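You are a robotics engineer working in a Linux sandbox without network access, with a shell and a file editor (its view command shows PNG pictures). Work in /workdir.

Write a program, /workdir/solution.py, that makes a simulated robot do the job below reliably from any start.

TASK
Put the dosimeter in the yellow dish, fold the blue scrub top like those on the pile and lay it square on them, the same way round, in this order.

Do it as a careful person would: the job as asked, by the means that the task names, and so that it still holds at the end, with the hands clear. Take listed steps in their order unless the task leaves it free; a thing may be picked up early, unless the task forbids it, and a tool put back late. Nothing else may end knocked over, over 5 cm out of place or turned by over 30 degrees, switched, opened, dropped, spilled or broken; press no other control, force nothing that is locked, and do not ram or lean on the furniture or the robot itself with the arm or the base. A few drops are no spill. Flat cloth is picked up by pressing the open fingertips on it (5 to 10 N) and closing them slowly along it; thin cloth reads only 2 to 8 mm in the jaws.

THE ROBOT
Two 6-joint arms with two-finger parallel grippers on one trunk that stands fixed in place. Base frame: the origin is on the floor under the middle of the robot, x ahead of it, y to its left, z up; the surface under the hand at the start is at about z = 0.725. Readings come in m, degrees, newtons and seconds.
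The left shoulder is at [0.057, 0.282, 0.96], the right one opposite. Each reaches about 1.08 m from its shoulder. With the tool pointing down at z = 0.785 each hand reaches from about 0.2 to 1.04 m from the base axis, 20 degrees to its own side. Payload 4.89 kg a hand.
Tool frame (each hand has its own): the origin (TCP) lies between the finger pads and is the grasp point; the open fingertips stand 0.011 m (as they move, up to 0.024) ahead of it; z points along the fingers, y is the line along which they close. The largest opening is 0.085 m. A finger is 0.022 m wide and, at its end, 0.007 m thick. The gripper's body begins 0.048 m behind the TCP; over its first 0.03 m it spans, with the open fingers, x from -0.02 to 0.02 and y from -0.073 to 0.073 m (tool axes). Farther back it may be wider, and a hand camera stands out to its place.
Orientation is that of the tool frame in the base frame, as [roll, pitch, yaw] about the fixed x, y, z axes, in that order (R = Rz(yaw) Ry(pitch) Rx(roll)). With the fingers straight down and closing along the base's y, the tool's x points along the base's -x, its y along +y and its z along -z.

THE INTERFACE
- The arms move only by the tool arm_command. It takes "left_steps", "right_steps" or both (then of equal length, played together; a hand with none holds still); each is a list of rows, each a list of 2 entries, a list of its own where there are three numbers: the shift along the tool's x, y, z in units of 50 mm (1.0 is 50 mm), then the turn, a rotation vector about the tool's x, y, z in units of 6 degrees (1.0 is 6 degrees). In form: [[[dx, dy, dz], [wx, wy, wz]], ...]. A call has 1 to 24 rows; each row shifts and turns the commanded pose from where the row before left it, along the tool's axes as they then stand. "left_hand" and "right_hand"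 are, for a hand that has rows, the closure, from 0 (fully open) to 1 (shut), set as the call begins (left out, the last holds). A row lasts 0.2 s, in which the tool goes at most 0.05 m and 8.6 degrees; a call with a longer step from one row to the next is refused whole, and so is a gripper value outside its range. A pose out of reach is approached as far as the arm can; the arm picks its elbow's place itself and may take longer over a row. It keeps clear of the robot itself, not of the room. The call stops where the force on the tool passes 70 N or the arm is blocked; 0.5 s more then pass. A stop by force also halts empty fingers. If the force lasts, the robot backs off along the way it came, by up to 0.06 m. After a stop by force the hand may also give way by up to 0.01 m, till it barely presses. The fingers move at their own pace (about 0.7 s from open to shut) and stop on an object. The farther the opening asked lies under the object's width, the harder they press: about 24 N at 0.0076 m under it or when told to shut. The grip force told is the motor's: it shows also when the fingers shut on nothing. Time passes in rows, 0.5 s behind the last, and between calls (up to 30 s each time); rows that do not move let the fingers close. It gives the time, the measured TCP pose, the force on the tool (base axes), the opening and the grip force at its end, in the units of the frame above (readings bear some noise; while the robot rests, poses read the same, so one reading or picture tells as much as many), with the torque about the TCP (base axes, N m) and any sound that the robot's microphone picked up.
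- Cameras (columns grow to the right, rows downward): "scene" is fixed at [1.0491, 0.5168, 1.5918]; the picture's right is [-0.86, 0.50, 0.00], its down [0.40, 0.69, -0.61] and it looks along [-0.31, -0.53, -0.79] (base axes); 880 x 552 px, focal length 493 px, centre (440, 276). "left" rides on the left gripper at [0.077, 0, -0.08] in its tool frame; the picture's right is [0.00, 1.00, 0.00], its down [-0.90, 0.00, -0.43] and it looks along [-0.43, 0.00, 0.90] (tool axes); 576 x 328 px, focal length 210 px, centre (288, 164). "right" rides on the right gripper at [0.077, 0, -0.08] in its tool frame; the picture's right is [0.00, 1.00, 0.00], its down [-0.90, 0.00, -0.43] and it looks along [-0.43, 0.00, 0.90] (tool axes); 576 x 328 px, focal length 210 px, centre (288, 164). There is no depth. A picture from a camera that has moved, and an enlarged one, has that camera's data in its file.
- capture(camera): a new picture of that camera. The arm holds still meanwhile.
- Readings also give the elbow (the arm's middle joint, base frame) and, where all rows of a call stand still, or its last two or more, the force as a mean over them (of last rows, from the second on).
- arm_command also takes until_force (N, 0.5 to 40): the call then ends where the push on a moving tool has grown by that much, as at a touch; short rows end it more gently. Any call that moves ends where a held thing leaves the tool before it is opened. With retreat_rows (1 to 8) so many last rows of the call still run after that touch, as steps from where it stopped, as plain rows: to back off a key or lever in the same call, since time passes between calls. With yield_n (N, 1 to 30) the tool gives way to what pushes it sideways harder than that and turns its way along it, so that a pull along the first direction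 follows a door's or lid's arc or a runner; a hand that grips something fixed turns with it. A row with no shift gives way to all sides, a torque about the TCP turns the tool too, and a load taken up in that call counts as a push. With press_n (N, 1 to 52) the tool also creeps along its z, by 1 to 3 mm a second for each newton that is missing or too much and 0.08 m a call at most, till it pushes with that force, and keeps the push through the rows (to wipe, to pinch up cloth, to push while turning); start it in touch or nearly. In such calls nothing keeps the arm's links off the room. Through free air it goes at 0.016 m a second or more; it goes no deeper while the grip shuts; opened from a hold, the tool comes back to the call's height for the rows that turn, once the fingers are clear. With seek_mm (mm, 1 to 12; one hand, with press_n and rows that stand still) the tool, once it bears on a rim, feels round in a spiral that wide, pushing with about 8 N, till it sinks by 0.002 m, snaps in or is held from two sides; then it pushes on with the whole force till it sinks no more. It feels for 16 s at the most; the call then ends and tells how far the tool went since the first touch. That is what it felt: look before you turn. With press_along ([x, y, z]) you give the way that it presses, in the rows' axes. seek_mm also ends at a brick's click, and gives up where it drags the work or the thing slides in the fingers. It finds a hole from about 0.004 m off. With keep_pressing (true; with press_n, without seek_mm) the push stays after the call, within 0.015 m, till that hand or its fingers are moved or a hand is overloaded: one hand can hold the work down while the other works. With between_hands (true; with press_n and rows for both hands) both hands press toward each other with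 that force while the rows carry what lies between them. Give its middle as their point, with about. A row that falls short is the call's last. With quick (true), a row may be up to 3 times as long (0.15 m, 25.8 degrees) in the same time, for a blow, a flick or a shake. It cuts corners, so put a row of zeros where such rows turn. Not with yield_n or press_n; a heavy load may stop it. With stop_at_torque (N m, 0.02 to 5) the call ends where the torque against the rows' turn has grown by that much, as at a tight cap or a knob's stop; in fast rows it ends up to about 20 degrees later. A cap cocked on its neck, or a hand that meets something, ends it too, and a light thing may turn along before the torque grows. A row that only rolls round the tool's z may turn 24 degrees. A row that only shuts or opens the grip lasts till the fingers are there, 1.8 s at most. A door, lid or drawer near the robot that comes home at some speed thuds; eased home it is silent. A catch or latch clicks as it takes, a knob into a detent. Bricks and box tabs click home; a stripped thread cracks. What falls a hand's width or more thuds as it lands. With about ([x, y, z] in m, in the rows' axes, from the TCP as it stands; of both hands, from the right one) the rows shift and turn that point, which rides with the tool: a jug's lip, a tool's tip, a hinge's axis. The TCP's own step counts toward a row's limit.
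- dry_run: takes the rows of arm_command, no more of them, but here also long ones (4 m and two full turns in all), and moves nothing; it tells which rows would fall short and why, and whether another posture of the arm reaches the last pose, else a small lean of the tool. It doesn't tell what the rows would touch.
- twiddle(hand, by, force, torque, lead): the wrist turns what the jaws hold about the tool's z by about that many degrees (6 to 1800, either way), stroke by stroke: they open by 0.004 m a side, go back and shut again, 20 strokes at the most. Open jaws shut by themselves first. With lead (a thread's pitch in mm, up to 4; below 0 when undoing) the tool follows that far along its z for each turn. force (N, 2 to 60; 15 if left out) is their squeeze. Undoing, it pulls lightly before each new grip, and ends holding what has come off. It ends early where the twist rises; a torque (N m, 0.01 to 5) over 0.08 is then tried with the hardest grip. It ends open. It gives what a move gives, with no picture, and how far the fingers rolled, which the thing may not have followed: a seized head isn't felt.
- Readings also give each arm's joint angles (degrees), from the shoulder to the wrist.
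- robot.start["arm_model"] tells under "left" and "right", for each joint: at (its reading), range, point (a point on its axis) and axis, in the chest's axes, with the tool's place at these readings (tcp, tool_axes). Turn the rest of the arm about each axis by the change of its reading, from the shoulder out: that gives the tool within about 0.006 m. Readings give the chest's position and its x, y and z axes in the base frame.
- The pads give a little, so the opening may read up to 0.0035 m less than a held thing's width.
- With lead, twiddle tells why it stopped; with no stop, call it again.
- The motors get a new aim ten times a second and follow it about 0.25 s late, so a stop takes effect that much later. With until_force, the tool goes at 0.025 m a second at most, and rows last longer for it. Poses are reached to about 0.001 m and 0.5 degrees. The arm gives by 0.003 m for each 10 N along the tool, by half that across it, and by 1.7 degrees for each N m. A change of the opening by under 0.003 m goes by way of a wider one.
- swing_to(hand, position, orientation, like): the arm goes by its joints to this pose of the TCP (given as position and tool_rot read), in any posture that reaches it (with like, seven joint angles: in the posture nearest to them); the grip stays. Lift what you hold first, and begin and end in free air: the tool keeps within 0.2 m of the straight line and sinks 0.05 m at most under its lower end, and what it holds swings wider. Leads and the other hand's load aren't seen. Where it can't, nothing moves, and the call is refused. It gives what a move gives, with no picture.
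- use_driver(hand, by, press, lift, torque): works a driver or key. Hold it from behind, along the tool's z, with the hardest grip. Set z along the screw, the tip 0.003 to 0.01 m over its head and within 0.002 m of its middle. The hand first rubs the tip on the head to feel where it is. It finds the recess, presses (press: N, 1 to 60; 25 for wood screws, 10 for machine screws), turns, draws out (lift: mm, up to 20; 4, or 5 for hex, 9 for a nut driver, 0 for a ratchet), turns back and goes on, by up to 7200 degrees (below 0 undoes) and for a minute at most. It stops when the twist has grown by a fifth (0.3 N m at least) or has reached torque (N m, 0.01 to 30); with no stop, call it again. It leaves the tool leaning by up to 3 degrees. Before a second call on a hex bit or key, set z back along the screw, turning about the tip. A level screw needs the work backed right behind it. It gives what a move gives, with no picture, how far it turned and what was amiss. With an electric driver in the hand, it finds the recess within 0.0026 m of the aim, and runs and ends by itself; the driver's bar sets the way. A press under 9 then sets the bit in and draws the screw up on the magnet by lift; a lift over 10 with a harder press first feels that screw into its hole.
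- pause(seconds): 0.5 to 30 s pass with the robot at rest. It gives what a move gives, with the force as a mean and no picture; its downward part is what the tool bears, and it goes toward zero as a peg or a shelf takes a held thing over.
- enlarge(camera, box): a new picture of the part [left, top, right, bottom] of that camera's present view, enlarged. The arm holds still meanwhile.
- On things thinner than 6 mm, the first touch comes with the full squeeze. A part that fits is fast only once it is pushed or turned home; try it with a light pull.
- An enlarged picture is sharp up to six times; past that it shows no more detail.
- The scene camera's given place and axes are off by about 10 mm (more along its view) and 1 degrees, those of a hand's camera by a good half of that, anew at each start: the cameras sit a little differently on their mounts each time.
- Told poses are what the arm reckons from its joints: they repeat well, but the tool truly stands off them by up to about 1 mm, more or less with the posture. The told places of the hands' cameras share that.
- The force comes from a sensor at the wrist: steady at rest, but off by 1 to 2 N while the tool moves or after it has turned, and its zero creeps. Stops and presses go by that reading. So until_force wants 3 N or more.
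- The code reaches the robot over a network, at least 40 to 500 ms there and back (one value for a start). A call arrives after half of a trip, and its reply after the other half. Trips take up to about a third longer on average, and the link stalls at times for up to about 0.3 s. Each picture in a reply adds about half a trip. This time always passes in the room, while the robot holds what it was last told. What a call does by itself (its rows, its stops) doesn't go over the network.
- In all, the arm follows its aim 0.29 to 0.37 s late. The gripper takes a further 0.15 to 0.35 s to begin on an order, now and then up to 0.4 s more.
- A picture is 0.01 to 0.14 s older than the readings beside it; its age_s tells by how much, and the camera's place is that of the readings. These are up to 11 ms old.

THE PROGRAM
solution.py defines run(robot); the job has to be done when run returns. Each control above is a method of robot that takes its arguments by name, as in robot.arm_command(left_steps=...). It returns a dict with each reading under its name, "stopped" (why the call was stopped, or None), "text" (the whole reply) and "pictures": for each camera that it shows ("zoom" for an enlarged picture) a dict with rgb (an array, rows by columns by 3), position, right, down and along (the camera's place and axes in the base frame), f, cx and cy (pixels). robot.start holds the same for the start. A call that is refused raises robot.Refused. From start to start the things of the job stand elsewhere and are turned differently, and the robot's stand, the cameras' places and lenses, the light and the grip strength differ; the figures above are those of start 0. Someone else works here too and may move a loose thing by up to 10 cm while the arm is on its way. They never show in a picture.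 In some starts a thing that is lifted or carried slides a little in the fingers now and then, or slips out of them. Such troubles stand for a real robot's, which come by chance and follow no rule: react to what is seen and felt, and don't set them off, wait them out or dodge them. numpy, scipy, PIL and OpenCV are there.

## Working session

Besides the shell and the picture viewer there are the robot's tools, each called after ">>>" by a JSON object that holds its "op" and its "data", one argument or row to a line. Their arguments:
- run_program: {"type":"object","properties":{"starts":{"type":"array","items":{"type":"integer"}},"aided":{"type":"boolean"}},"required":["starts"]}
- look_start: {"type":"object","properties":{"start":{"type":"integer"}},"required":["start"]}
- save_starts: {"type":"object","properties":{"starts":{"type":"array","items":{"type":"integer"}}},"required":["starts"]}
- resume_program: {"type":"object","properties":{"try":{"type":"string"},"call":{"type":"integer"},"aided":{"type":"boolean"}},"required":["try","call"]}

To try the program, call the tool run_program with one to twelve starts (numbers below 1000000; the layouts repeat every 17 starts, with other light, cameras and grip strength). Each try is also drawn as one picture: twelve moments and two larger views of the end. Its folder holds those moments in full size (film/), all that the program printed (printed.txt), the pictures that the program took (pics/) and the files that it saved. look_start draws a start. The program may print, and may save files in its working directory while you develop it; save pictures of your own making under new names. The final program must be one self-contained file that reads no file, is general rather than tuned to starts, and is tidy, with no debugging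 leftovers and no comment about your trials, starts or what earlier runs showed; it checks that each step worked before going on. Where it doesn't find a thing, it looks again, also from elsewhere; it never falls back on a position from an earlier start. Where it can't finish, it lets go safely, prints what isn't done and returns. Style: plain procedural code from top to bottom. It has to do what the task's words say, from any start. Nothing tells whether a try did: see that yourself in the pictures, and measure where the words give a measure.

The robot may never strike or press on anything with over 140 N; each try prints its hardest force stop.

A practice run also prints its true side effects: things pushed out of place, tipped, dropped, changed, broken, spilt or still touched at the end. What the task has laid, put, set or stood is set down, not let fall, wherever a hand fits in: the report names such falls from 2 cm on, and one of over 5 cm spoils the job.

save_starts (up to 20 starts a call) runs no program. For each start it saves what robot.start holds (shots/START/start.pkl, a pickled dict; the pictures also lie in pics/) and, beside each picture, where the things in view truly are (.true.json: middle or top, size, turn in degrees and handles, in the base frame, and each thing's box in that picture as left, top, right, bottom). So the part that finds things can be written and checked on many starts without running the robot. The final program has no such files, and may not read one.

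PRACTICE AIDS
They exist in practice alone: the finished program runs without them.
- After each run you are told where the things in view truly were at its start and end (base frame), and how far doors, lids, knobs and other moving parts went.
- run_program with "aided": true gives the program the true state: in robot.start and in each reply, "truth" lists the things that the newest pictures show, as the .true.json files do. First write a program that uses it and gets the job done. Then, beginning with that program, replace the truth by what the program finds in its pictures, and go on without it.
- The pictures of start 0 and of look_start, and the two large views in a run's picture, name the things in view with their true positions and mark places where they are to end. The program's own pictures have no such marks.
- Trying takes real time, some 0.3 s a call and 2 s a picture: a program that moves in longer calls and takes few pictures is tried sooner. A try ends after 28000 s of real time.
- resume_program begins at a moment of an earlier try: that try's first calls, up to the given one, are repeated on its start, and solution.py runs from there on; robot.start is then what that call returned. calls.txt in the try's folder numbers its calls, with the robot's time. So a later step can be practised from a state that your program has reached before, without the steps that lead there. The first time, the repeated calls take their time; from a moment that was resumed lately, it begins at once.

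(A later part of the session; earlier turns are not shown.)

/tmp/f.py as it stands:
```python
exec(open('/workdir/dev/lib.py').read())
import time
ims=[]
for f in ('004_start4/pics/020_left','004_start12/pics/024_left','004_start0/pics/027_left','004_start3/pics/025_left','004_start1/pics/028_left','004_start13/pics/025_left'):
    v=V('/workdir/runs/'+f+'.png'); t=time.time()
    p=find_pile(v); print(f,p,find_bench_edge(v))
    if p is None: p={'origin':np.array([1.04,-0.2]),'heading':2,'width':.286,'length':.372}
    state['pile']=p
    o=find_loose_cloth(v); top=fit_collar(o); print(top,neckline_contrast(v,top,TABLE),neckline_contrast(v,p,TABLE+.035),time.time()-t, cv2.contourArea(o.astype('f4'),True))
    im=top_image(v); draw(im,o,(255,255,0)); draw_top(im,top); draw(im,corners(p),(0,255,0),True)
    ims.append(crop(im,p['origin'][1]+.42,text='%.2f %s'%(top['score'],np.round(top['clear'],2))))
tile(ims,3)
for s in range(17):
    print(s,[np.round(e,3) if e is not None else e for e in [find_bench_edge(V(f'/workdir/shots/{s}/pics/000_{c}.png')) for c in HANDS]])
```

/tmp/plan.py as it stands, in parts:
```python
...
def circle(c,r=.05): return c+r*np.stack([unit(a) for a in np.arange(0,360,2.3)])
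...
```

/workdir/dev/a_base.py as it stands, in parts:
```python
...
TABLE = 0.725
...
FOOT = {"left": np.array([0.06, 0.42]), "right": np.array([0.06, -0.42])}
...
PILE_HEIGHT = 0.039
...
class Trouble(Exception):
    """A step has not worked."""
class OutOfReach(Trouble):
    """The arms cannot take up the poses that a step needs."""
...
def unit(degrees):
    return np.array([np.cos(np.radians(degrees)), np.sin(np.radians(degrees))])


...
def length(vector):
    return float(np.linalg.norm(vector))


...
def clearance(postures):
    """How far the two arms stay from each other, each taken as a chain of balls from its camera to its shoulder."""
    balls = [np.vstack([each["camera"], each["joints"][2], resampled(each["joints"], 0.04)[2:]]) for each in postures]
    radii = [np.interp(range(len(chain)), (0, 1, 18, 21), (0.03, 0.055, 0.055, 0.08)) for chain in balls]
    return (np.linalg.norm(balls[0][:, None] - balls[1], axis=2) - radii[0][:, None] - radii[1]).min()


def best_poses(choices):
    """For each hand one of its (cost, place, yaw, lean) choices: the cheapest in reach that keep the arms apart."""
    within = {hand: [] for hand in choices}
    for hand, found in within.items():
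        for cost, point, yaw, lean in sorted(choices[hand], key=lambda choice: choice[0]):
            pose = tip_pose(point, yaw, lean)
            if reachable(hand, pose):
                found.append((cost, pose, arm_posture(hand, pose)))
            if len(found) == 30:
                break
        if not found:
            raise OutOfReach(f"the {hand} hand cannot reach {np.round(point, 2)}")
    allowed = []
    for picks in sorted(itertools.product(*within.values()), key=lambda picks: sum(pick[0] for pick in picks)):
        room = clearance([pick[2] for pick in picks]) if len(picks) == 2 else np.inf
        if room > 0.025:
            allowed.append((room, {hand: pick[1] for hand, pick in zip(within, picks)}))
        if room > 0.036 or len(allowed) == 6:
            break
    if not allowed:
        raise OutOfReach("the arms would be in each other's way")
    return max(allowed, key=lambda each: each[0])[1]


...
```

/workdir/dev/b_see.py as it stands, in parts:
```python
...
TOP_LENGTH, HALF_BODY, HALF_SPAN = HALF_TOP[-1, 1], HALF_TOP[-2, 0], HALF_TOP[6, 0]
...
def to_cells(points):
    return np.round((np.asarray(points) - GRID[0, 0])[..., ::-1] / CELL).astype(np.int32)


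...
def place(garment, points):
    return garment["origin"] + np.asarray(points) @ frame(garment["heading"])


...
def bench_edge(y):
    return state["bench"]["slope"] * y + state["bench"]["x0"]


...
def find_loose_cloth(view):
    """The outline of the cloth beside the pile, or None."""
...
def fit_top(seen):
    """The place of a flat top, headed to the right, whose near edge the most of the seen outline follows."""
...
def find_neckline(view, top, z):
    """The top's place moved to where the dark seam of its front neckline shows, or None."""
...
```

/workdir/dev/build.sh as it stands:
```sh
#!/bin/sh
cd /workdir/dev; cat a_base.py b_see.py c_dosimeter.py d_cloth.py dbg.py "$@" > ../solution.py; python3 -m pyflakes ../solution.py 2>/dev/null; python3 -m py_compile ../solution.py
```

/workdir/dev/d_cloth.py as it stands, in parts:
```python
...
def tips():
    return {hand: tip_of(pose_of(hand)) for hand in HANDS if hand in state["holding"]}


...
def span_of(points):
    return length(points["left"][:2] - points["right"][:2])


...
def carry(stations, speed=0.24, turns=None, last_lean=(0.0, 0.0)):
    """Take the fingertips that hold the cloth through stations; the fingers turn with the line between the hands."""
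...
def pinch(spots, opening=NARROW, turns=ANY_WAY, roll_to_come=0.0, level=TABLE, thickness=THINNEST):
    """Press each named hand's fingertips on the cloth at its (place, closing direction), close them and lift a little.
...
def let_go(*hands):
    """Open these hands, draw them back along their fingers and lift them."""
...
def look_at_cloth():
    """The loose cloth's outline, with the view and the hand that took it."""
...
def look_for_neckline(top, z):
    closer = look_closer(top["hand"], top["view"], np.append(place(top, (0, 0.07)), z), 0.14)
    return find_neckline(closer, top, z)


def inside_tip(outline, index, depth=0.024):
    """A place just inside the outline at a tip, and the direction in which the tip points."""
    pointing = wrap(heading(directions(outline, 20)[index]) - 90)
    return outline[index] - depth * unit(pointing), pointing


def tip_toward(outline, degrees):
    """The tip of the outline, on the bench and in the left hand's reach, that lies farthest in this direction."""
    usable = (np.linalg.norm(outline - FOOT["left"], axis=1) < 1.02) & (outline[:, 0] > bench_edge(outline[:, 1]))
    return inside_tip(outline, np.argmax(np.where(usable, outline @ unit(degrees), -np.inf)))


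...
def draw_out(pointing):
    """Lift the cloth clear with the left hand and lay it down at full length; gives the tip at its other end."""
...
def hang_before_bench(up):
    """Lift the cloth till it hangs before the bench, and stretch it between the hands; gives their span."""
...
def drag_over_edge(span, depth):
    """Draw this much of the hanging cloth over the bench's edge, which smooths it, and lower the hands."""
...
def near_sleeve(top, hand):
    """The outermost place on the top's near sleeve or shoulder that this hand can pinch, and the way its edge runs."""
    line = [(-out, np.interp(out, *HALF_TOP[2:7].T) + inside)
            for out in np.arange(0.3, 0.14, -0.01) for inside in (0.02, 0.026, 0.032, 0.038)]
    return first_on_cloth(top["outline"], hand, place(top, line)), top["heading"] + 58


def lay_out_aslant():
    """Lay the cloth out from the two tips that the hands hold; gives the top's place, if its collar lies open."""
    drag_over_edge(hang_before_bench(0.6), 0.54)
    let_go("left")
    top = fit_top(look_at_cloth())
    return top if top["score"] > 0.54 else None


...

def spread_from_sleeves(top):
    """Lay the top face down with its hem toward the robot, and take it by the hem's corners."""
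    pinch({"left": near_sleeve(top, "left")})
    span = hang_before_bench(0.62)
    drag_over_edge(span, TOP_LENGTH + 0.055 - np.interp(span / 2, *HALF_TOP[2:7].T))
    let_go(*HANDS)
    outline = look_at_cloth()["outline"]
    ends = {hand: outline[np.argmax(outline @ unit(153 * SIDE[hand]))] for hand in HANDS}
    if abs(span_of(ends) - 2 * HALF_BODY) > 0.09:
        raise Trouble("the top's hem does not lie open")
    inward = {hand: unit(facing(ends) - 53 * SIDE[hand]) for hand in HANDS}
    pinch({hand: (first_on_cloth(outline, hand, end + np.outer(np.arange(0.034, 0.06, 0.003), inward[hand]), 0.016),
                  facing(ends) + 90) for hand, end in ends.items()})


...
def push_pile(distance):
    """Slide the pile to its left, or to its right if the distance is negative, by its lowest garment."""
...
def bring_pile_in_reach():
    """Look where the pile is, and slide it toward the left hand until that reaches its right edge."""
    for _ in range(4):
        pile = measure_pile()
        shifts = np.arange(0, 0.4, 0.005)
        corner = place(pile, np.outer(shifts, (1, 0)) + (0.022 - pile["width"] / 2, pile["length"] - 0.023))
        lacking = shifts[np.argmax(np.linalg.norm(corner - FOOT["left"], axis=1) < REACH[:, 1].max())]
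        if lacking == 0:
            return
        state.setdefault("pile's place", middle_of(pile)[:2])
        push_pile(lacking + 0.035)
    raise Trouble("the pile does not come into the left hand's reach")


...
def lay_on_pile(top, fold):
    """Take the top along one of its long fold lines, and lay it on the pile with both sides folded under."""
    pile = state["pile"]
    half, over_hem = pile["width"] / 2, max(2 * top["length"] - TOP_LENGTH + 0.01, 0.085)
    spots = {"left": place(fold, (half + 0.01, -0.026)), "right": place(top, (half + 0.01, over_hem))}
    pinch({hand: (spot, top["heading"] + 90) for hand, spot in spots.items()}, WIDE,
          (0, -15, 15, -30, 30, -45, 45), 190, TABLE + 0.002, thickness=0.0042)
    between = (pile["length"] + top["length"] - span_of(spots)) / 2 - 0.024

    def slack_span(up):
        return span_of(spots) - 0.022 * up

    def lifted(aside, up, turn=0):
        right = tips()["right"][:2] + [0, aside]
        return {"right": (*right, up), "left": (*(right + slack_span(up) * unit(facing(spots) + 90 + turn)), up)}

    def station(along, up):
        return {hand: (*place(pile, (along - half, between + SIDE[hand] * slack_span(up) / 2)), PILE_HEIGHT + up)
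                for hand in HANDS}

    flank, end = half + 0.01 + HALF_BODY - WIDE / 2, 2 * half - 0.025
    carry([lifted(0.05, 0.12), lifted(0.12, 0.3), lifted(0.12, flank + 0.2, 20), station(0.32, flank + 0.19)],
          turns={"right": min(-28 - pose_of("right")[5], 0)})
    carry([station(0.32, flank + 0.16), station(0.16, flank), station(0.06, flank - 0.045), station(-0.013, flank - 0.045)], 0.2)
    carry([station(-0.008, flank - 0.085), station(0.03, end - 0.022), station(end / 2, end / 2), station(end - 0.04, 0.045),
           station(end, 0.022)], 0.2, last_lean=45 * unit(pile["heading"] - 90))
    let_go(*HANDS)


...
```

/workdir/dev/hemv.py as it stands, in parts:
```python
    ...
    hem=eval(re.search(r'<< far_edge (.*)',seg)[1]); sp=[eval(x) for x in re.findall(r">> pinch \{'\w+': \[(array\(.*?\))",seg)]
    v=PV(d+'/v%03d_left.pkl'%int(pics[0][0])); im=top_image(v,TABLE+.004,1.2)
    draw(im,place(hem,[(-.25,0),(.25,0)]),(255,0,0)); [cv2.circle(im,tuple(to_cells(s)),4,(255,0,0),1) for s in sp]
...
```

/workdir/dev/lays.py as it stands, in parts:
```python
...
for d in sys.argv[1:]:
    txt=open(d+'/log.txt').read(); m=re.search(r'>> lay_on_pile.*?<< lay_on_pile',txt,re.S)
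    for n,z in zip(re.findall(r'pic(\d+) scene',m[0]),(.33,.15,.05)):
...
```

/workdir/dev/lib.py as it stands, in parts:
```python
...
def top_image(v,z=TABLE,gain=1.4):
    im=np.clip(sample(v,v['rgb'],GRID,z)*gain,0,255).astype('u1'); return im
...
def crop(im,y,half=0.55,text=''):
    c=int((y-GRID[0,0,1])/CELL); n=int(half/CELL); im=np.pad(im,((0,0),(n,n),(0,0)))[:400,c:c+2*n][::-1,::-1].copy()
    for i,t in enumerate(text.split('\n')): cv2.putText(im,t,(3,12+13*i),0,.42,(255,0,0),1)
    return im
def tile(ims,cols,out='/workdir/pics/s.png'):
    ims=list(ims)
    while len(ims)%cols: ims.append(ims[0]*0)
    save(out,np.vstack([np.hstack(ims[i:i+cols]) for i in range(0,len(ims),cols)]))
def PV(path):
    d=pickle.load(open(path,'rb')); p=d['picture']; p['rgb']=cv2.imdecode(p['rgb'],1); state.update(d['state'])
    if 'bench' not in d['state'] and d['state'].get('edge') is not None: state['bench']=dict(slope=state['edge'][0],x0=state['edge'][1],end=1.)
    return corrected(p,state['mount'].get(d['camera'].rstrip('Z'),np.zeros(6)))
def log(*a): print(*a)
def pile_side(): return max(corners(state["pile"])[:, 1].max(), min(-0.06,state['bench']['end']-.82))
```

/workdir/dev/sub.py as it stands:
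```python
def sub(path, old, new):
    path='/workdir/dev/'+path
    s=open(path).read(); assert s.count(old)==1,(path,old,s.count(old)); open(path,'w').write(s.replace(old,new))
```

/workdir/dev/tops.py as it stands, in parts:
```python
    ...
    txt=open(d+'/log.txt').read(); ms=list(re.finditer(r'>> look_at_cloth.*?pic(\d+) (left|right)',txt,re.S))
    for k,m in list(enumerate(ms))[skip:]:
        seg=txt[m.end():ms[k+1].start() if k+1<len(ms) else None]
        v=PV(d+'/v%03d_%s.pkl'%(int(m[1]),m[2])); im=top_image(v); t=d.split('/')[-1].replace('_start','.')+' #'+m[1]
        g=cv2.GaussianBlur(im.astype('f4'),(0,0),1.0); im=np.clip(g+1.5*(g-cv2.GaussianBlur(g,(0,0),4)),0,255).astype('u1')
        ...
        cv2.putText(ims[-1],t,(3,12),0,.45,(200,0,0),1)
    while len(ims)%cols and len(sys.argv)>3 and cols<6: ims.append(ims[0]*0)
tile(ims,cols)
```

View /workdir/pics/s.png

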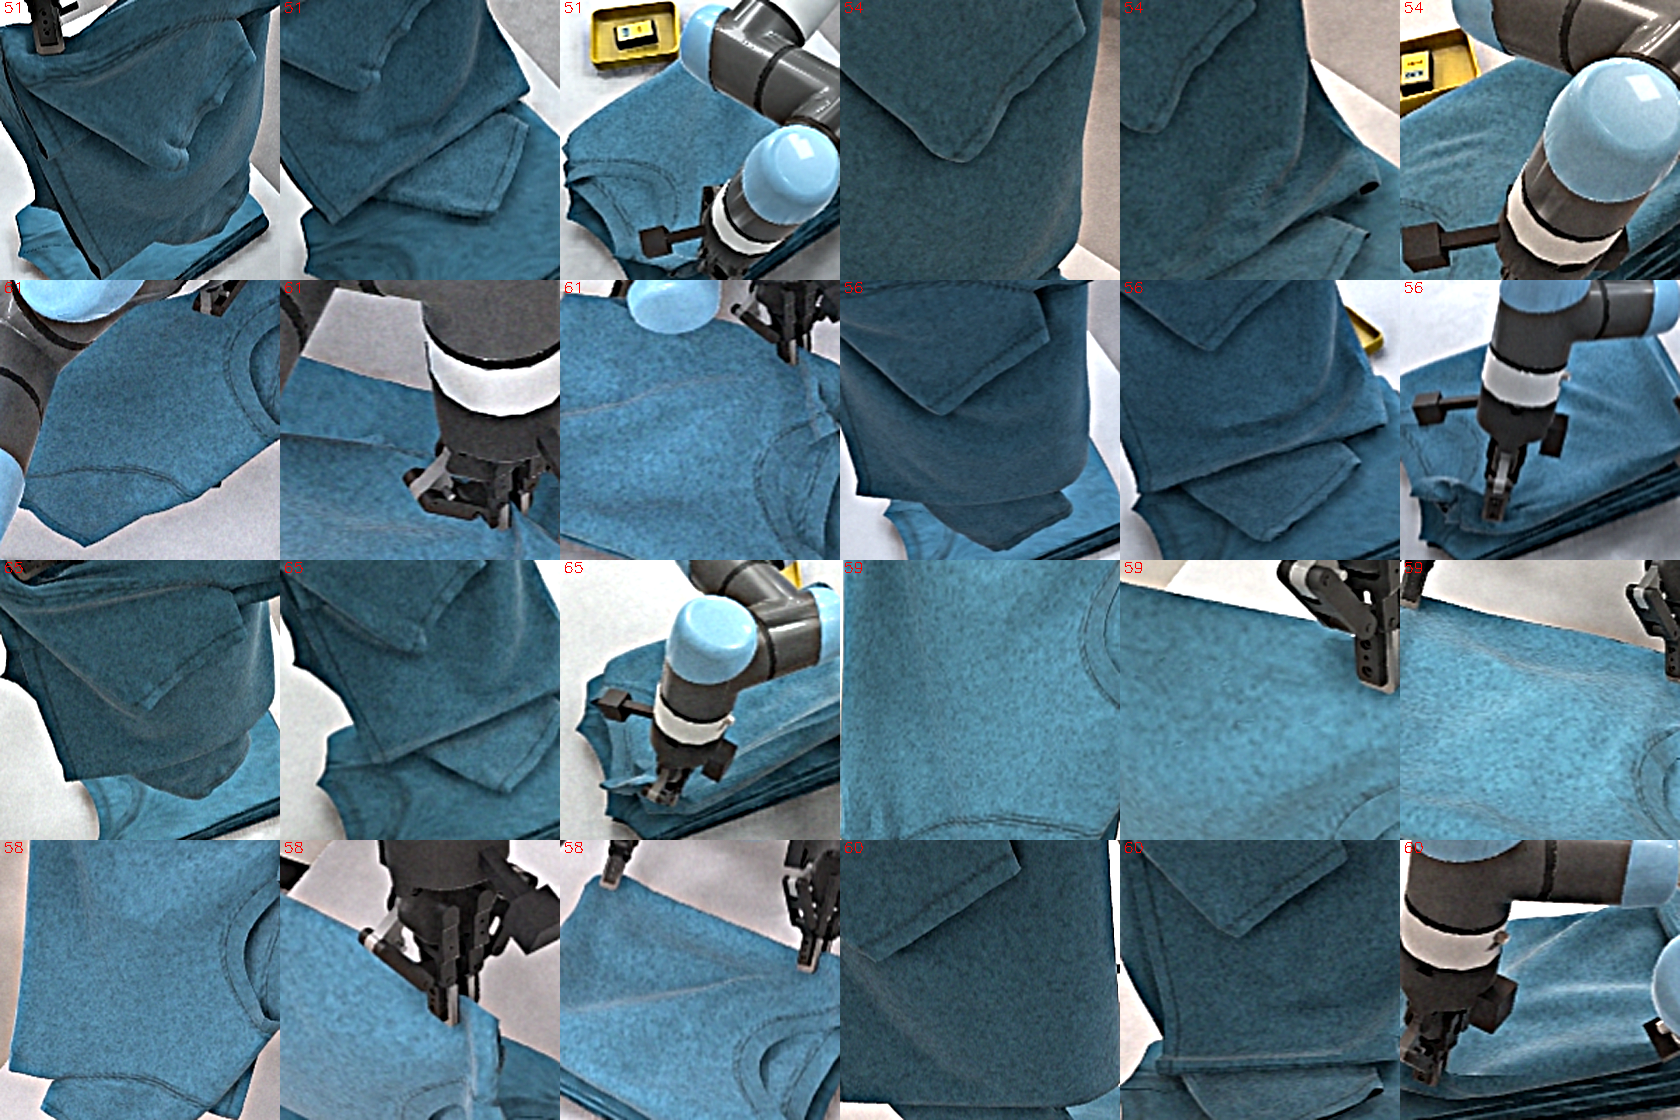

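```bash
cd /workdir; cat > dev/opens.py <<'EOF'
"""opens.py cols,skip_opens,percent rundir...: views during open_out"""
s=open('/workdir/dev/tops.py').read()
s=s.replace("for k,m in list(enumerate(ms))[skip:]:\n","for k,m in list(enumerate(ms)):\n        ev=re.findall(r'>> (open_out|spread_from_sleeves)',txt[:m.start()])\n        if ev[-1]!='open_out' or ev.count('open_out')<=skip or k==len(ms)-1: continue\n").replace(" and cols<6","").replace("d.split('/')[-1].replace('_start','.')","d[-2:]")
exec(s)
EOF
python3 dev/opens.py 6,1,65 runs/019_start{61,65}
```

```text
(no output)
```

View /workdir/pics/s.png

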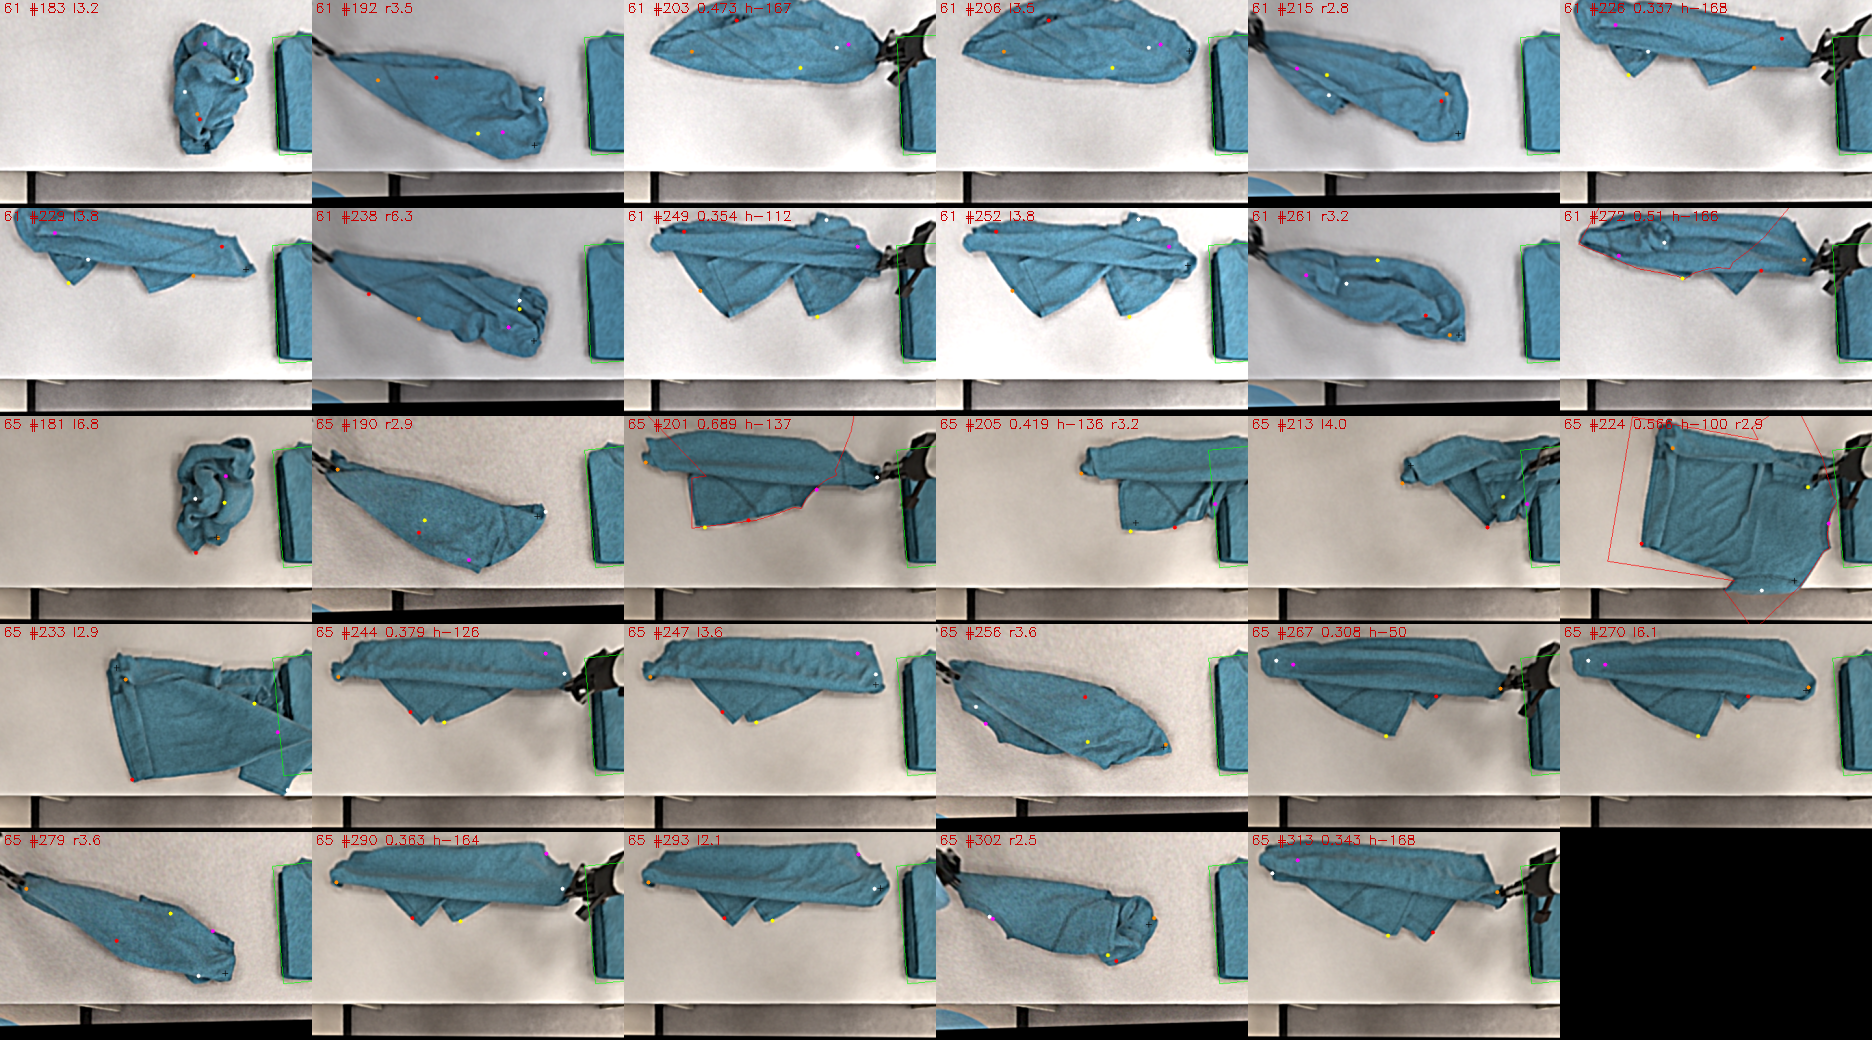

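```bash
cd /workdir; python3 dev/opens.py 6,0,65 runs/019_start62; cp pics/s.png pics/s1.png;  python3 dev/opens.py 7,0,56 runs/019_start{52,58}
```

```text
(no output)
```

View /workdir/pics/s1.png

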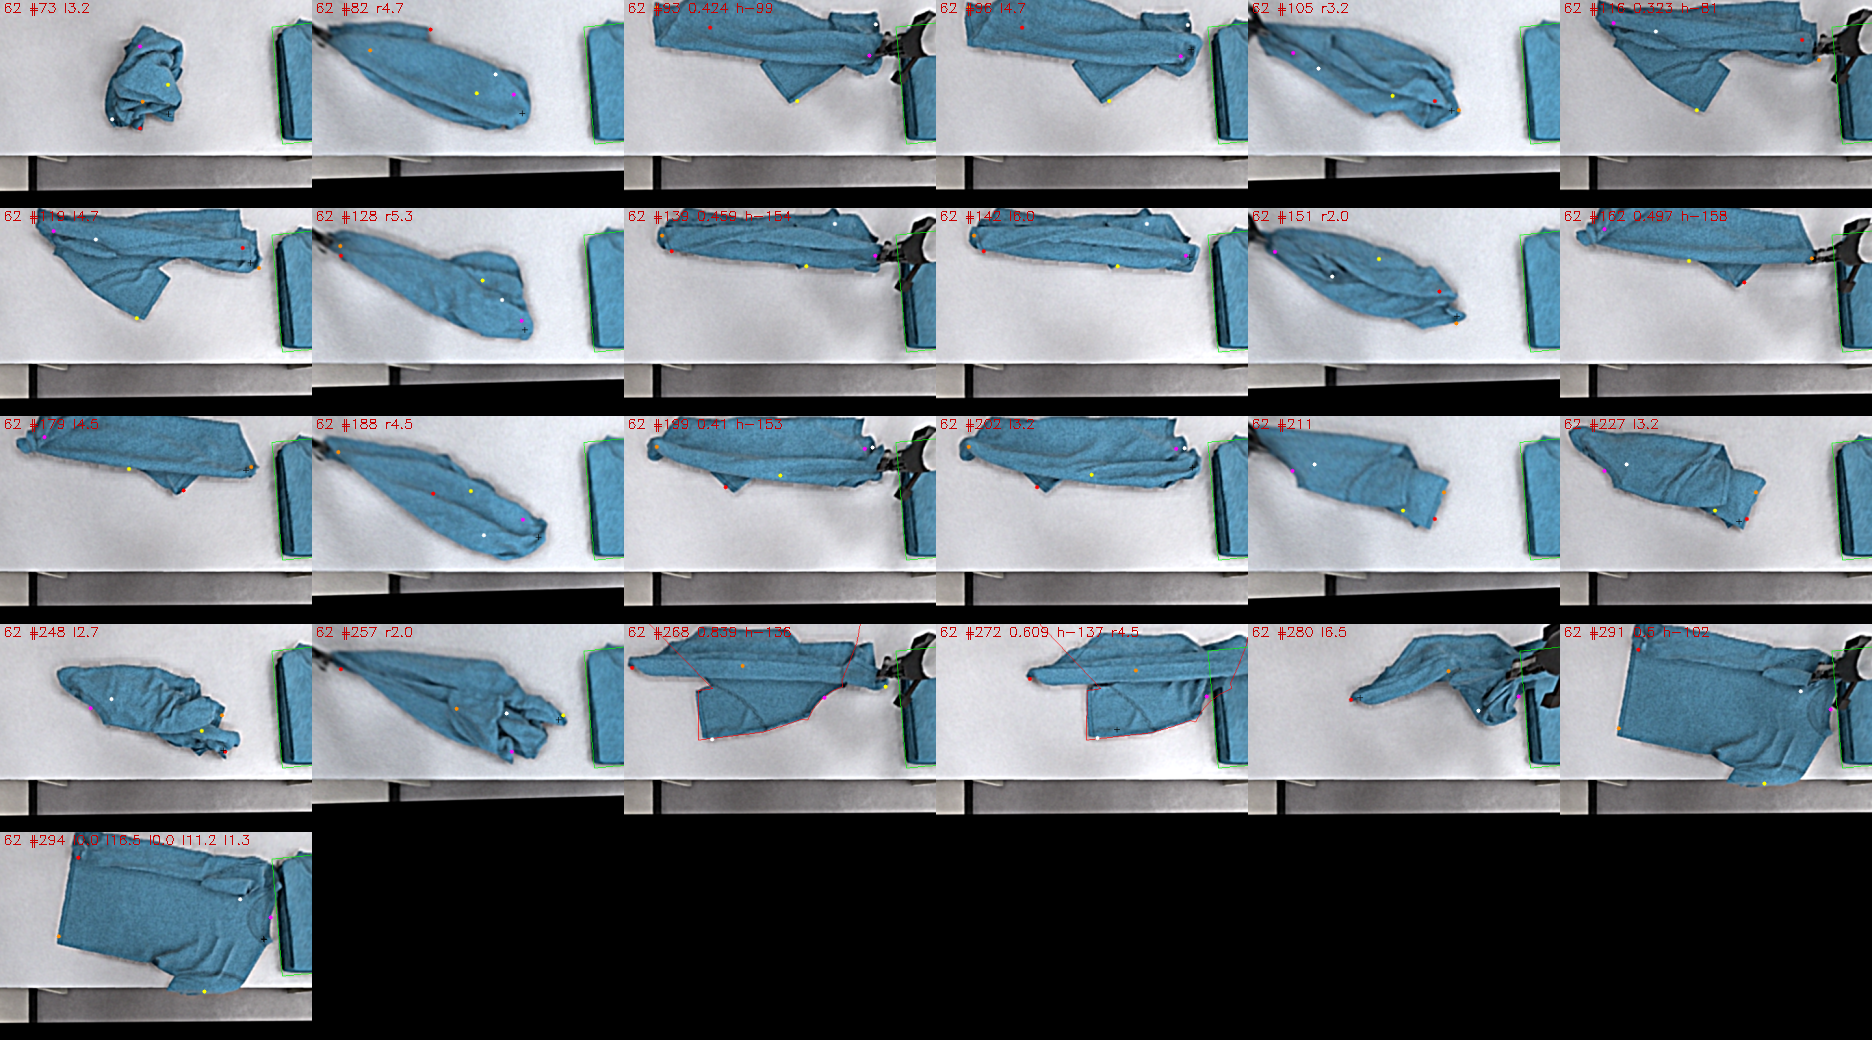

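View /workdir/pics/s.png

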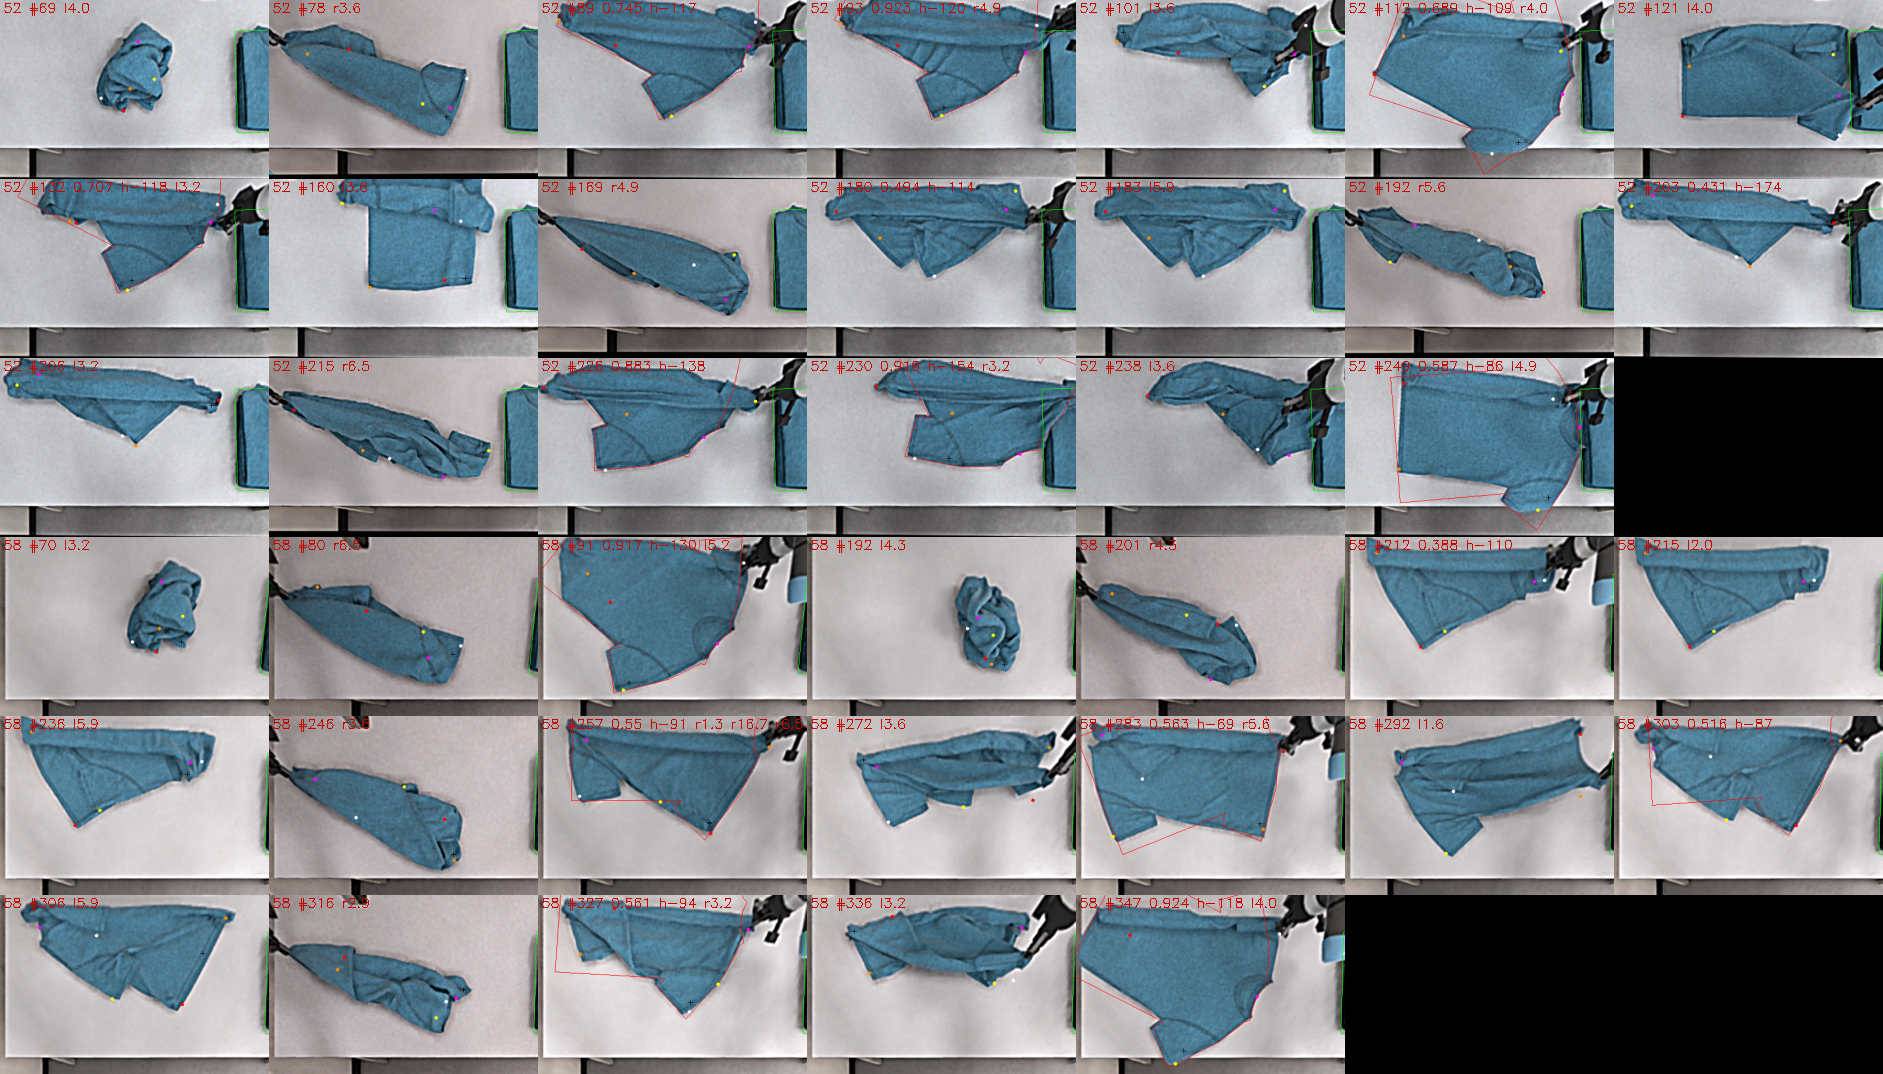

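```bash
cd /workdir/dev; for f in a_base d_cloth; do cp $f.py old8_$f.txt; done; python3 - <<'EOF'
from sub import sub
sub('a_base.py','''    allowed = []
    for picks in sorted(itertools.product(*within.values()), key=lambda picks: sum(pick[0] for pick in picks)):
        room = clearance([pick[2] for pick in picks]) if len(picks) == 2 else np.inf
        if room > 0.025:
            allowed.append((room, {hand: pick[1] for hand, pick in zip(within, picks)}))
        if room > 0.036 or len(allowed) == 6:
            break
    if not allowed:
        raise OutOfReach("the arms would be in each other's way")
    return max(allowed, key=lambda each: each[0])[1]
''','''    best, lowest = None, np.inf
    for picks in itertools.product(*within.values()):
        costs, poses, postures = zip(*picks)
        if sum(costs) < lowest:
            room = clearance(postures) if len(picks) == 2 else np.inf
            cost = sum(costs) + 1000 * max(0.036 - room, 0)
            if room > 0.025 and cost < lowest:
                best, lowest = dict(zip(within, poses)), cost
    if best is None:
        raise OutOfReach("the arms would be in each other's way")
    return best
''')
sub('d_cloth.py','''def tip_toward(outline, degrees):
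    """The tip of the outline, on the bench and in the left hand's reach, that lies farthest in this direction."""
    usable = (np.linalg.norm(outline - FOOT["left"], axis=1) < 1.02) & (outline[:, 0] > bench_edge(outline[:, 1]))
    return inside_tip(outline, np.argmax(np.where(usable, outline @ unit(degrees), -np.inf)))
''','''def tip_toward(outline, degrees, lead=0.0):
    """The tip of the outline, on the bench and in the left hand's reach, that lies farthest in this direction."""
    usable = (np.linalg.norm(outline - FOOT["left"], axis=1) < 1.02) & (outline[:, 0] > bench_edge(outline[:, 1]) + 0.01)
    return inside_tip(outline, np.argmax(np.where(usable, outline @ unit(degrees) + lead, -np.inf)))


def free_corner(outline):
    """The cloth's near right tip; where it is drawn out, a corner that trails toward the robot comes first."""
    x, y = outline.T
    trailing = (np.minimum(np.roll(x, 25), np.roll(x, -25)) - x > 0.015) & (np.ptp(y) > 0.42) & (y > y.min() + 0.08)
    return tip_toward(outline, -153, 0.16 * trailing)
''')
s=open('d_cloth.py').read(); a=s.index('def lay_out_aslant():'); b=s.index('def spread_from_sleeves(top):')
s=s[:a]+'''def lay_out():
    """Lay the cloth out from the two tips that the hands hold; gives the top's likeliest place."""
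    drag_over_edge(hang_before_bench(0.6), 0.54)
    let_go("left")
    return fit_top(look_at_cloth())


def turn_over(top):
    """Change the right hand over to the near sleeve, or else to a free corner, and take the left end again."""
    sleeve_shows = top["score"] > 0.65
    aim = place(top, (-0.22, 0.11)) if sleeve_shows else free_corner(top["outline"])[0]
    too_far = length(aim - FOOT["right"]) - 0.97
    if too_far > 0:
        x, y, _ = tips()["right"]
        carry([{"right": (x, y, 0.08)}, {"right": (x, y - min(0.03 + 1.5 * too_far, 0.38), PILE_HEIGHT + 0.025)}])
        top = fit_top(look_at_cloth())
    let_go("right")
    pinch({"right": near_sleeve(top, "right") if sleeve_shows else free_corner(top["outline"])})
    x, y, _ = tips()["right"]
    carry([{"right": (x + 0.1, y - 0.18, 0.1)}])
    pinch({"left": tip_toward(look_at_cloth()["outline"], 115)})


def trails_on_right(outline):
    return outline[np.argmax(outline @ unit(170)), 1] < outline[:, 1].mean()


def open_out():
    """Work the cloth until its collar and one sleeve lie flat and face up, the other sleeve in the right hand."""
    tip = free_corner(look_at_cloth()["outline"])
    pinch({"left": tip})
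    pinch({"right": draw_out(tip[1])})
    for turns in range(4):
        top = lay_out()
        if top["score"] > 0.48 and look_for_neckline(top, TABLE + 0.004):
            return top
        if turns == 3 or (turns and top["score"] < 0.65 and not trails_on_right(top["outline"])):
            break
        turn_over(top)
    raise Trouble("the top does not open out")


'''+s[b:]
open('d_cloth.py','w').write(s)
sub('d_cloth.py','return span_of(spots) - 0.022 * up','return span_of(spots) - 0.06 * max(up - 0.35, 0)')
sub('d_cloth.py','place(fold, (half + 0.01, -0.026)), "right": place(top, (half + 0.01, over_hem))','place(fold, (half + 0.007, -0.026)), "right": place(top, (half + 0.005, over_hem))')
sub('d_cloth.py','flank, end = half + 0.01 + HALF_BODY','flank, end = half + 0.006 + HALF_BODY')
sub('d_cloth.py','push_pile(lacking + 0.035)','push_pile(lacking + 0.06)')
EOF
cat > corn.py <<'EOF'
"""corn.py rundirs: the free corner on each poorly fitted lay"""
exec(open('/workdir/dev/lib.py').read())
import re
ims=[]
for d in sys.argv[1:]:
    txt=open(d+'/log.txt').read()
    for m in re.finditer(r"pic(\d+) left\b(?:(?!pic\d).)*?<< fit_top [^\n]*'score': ([\d.]+)",txt,re.S):
        if float(m[2])>.72: continue
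        v=PV(d+'/v%03d_left.pkl'%int(m[1])); o=find_loose_cloth(v); im=top_image(v); top=fit_top({'outline':o})
        p=free_corner(o)[0]; cv2.circle(im,tuple(to_cells(p)),6,(255,0,0),-1); cv2.circle(im,tuple(to_cells(tip_toward(o,115)[0])),6,(255,255,0),-1)
        im=cv2.resize(crop(im,pile_side()+.36,.48)[30:350].copy(),None,fx=.45,fy=.45,interpolation=cv2.INTER_AREA)
        cv2.putText(im,'%s#%s %.2f %s far%.2f %s'%(d[-2:],m[1],top['score'],'R' if trails_on_right(o) else 'L',length(p-FOOT['right'])-.97,'NECK' if find_neckline(v,top,TABLE+.004) else ''),(2,138),0,.38,(255,255,0),1); ims.append(im)
tile(ims,7)
EOF
cd ..; python3 dev/corn.py runs/019_* runs/015_start{28,31}
```

```text
(no output)
```

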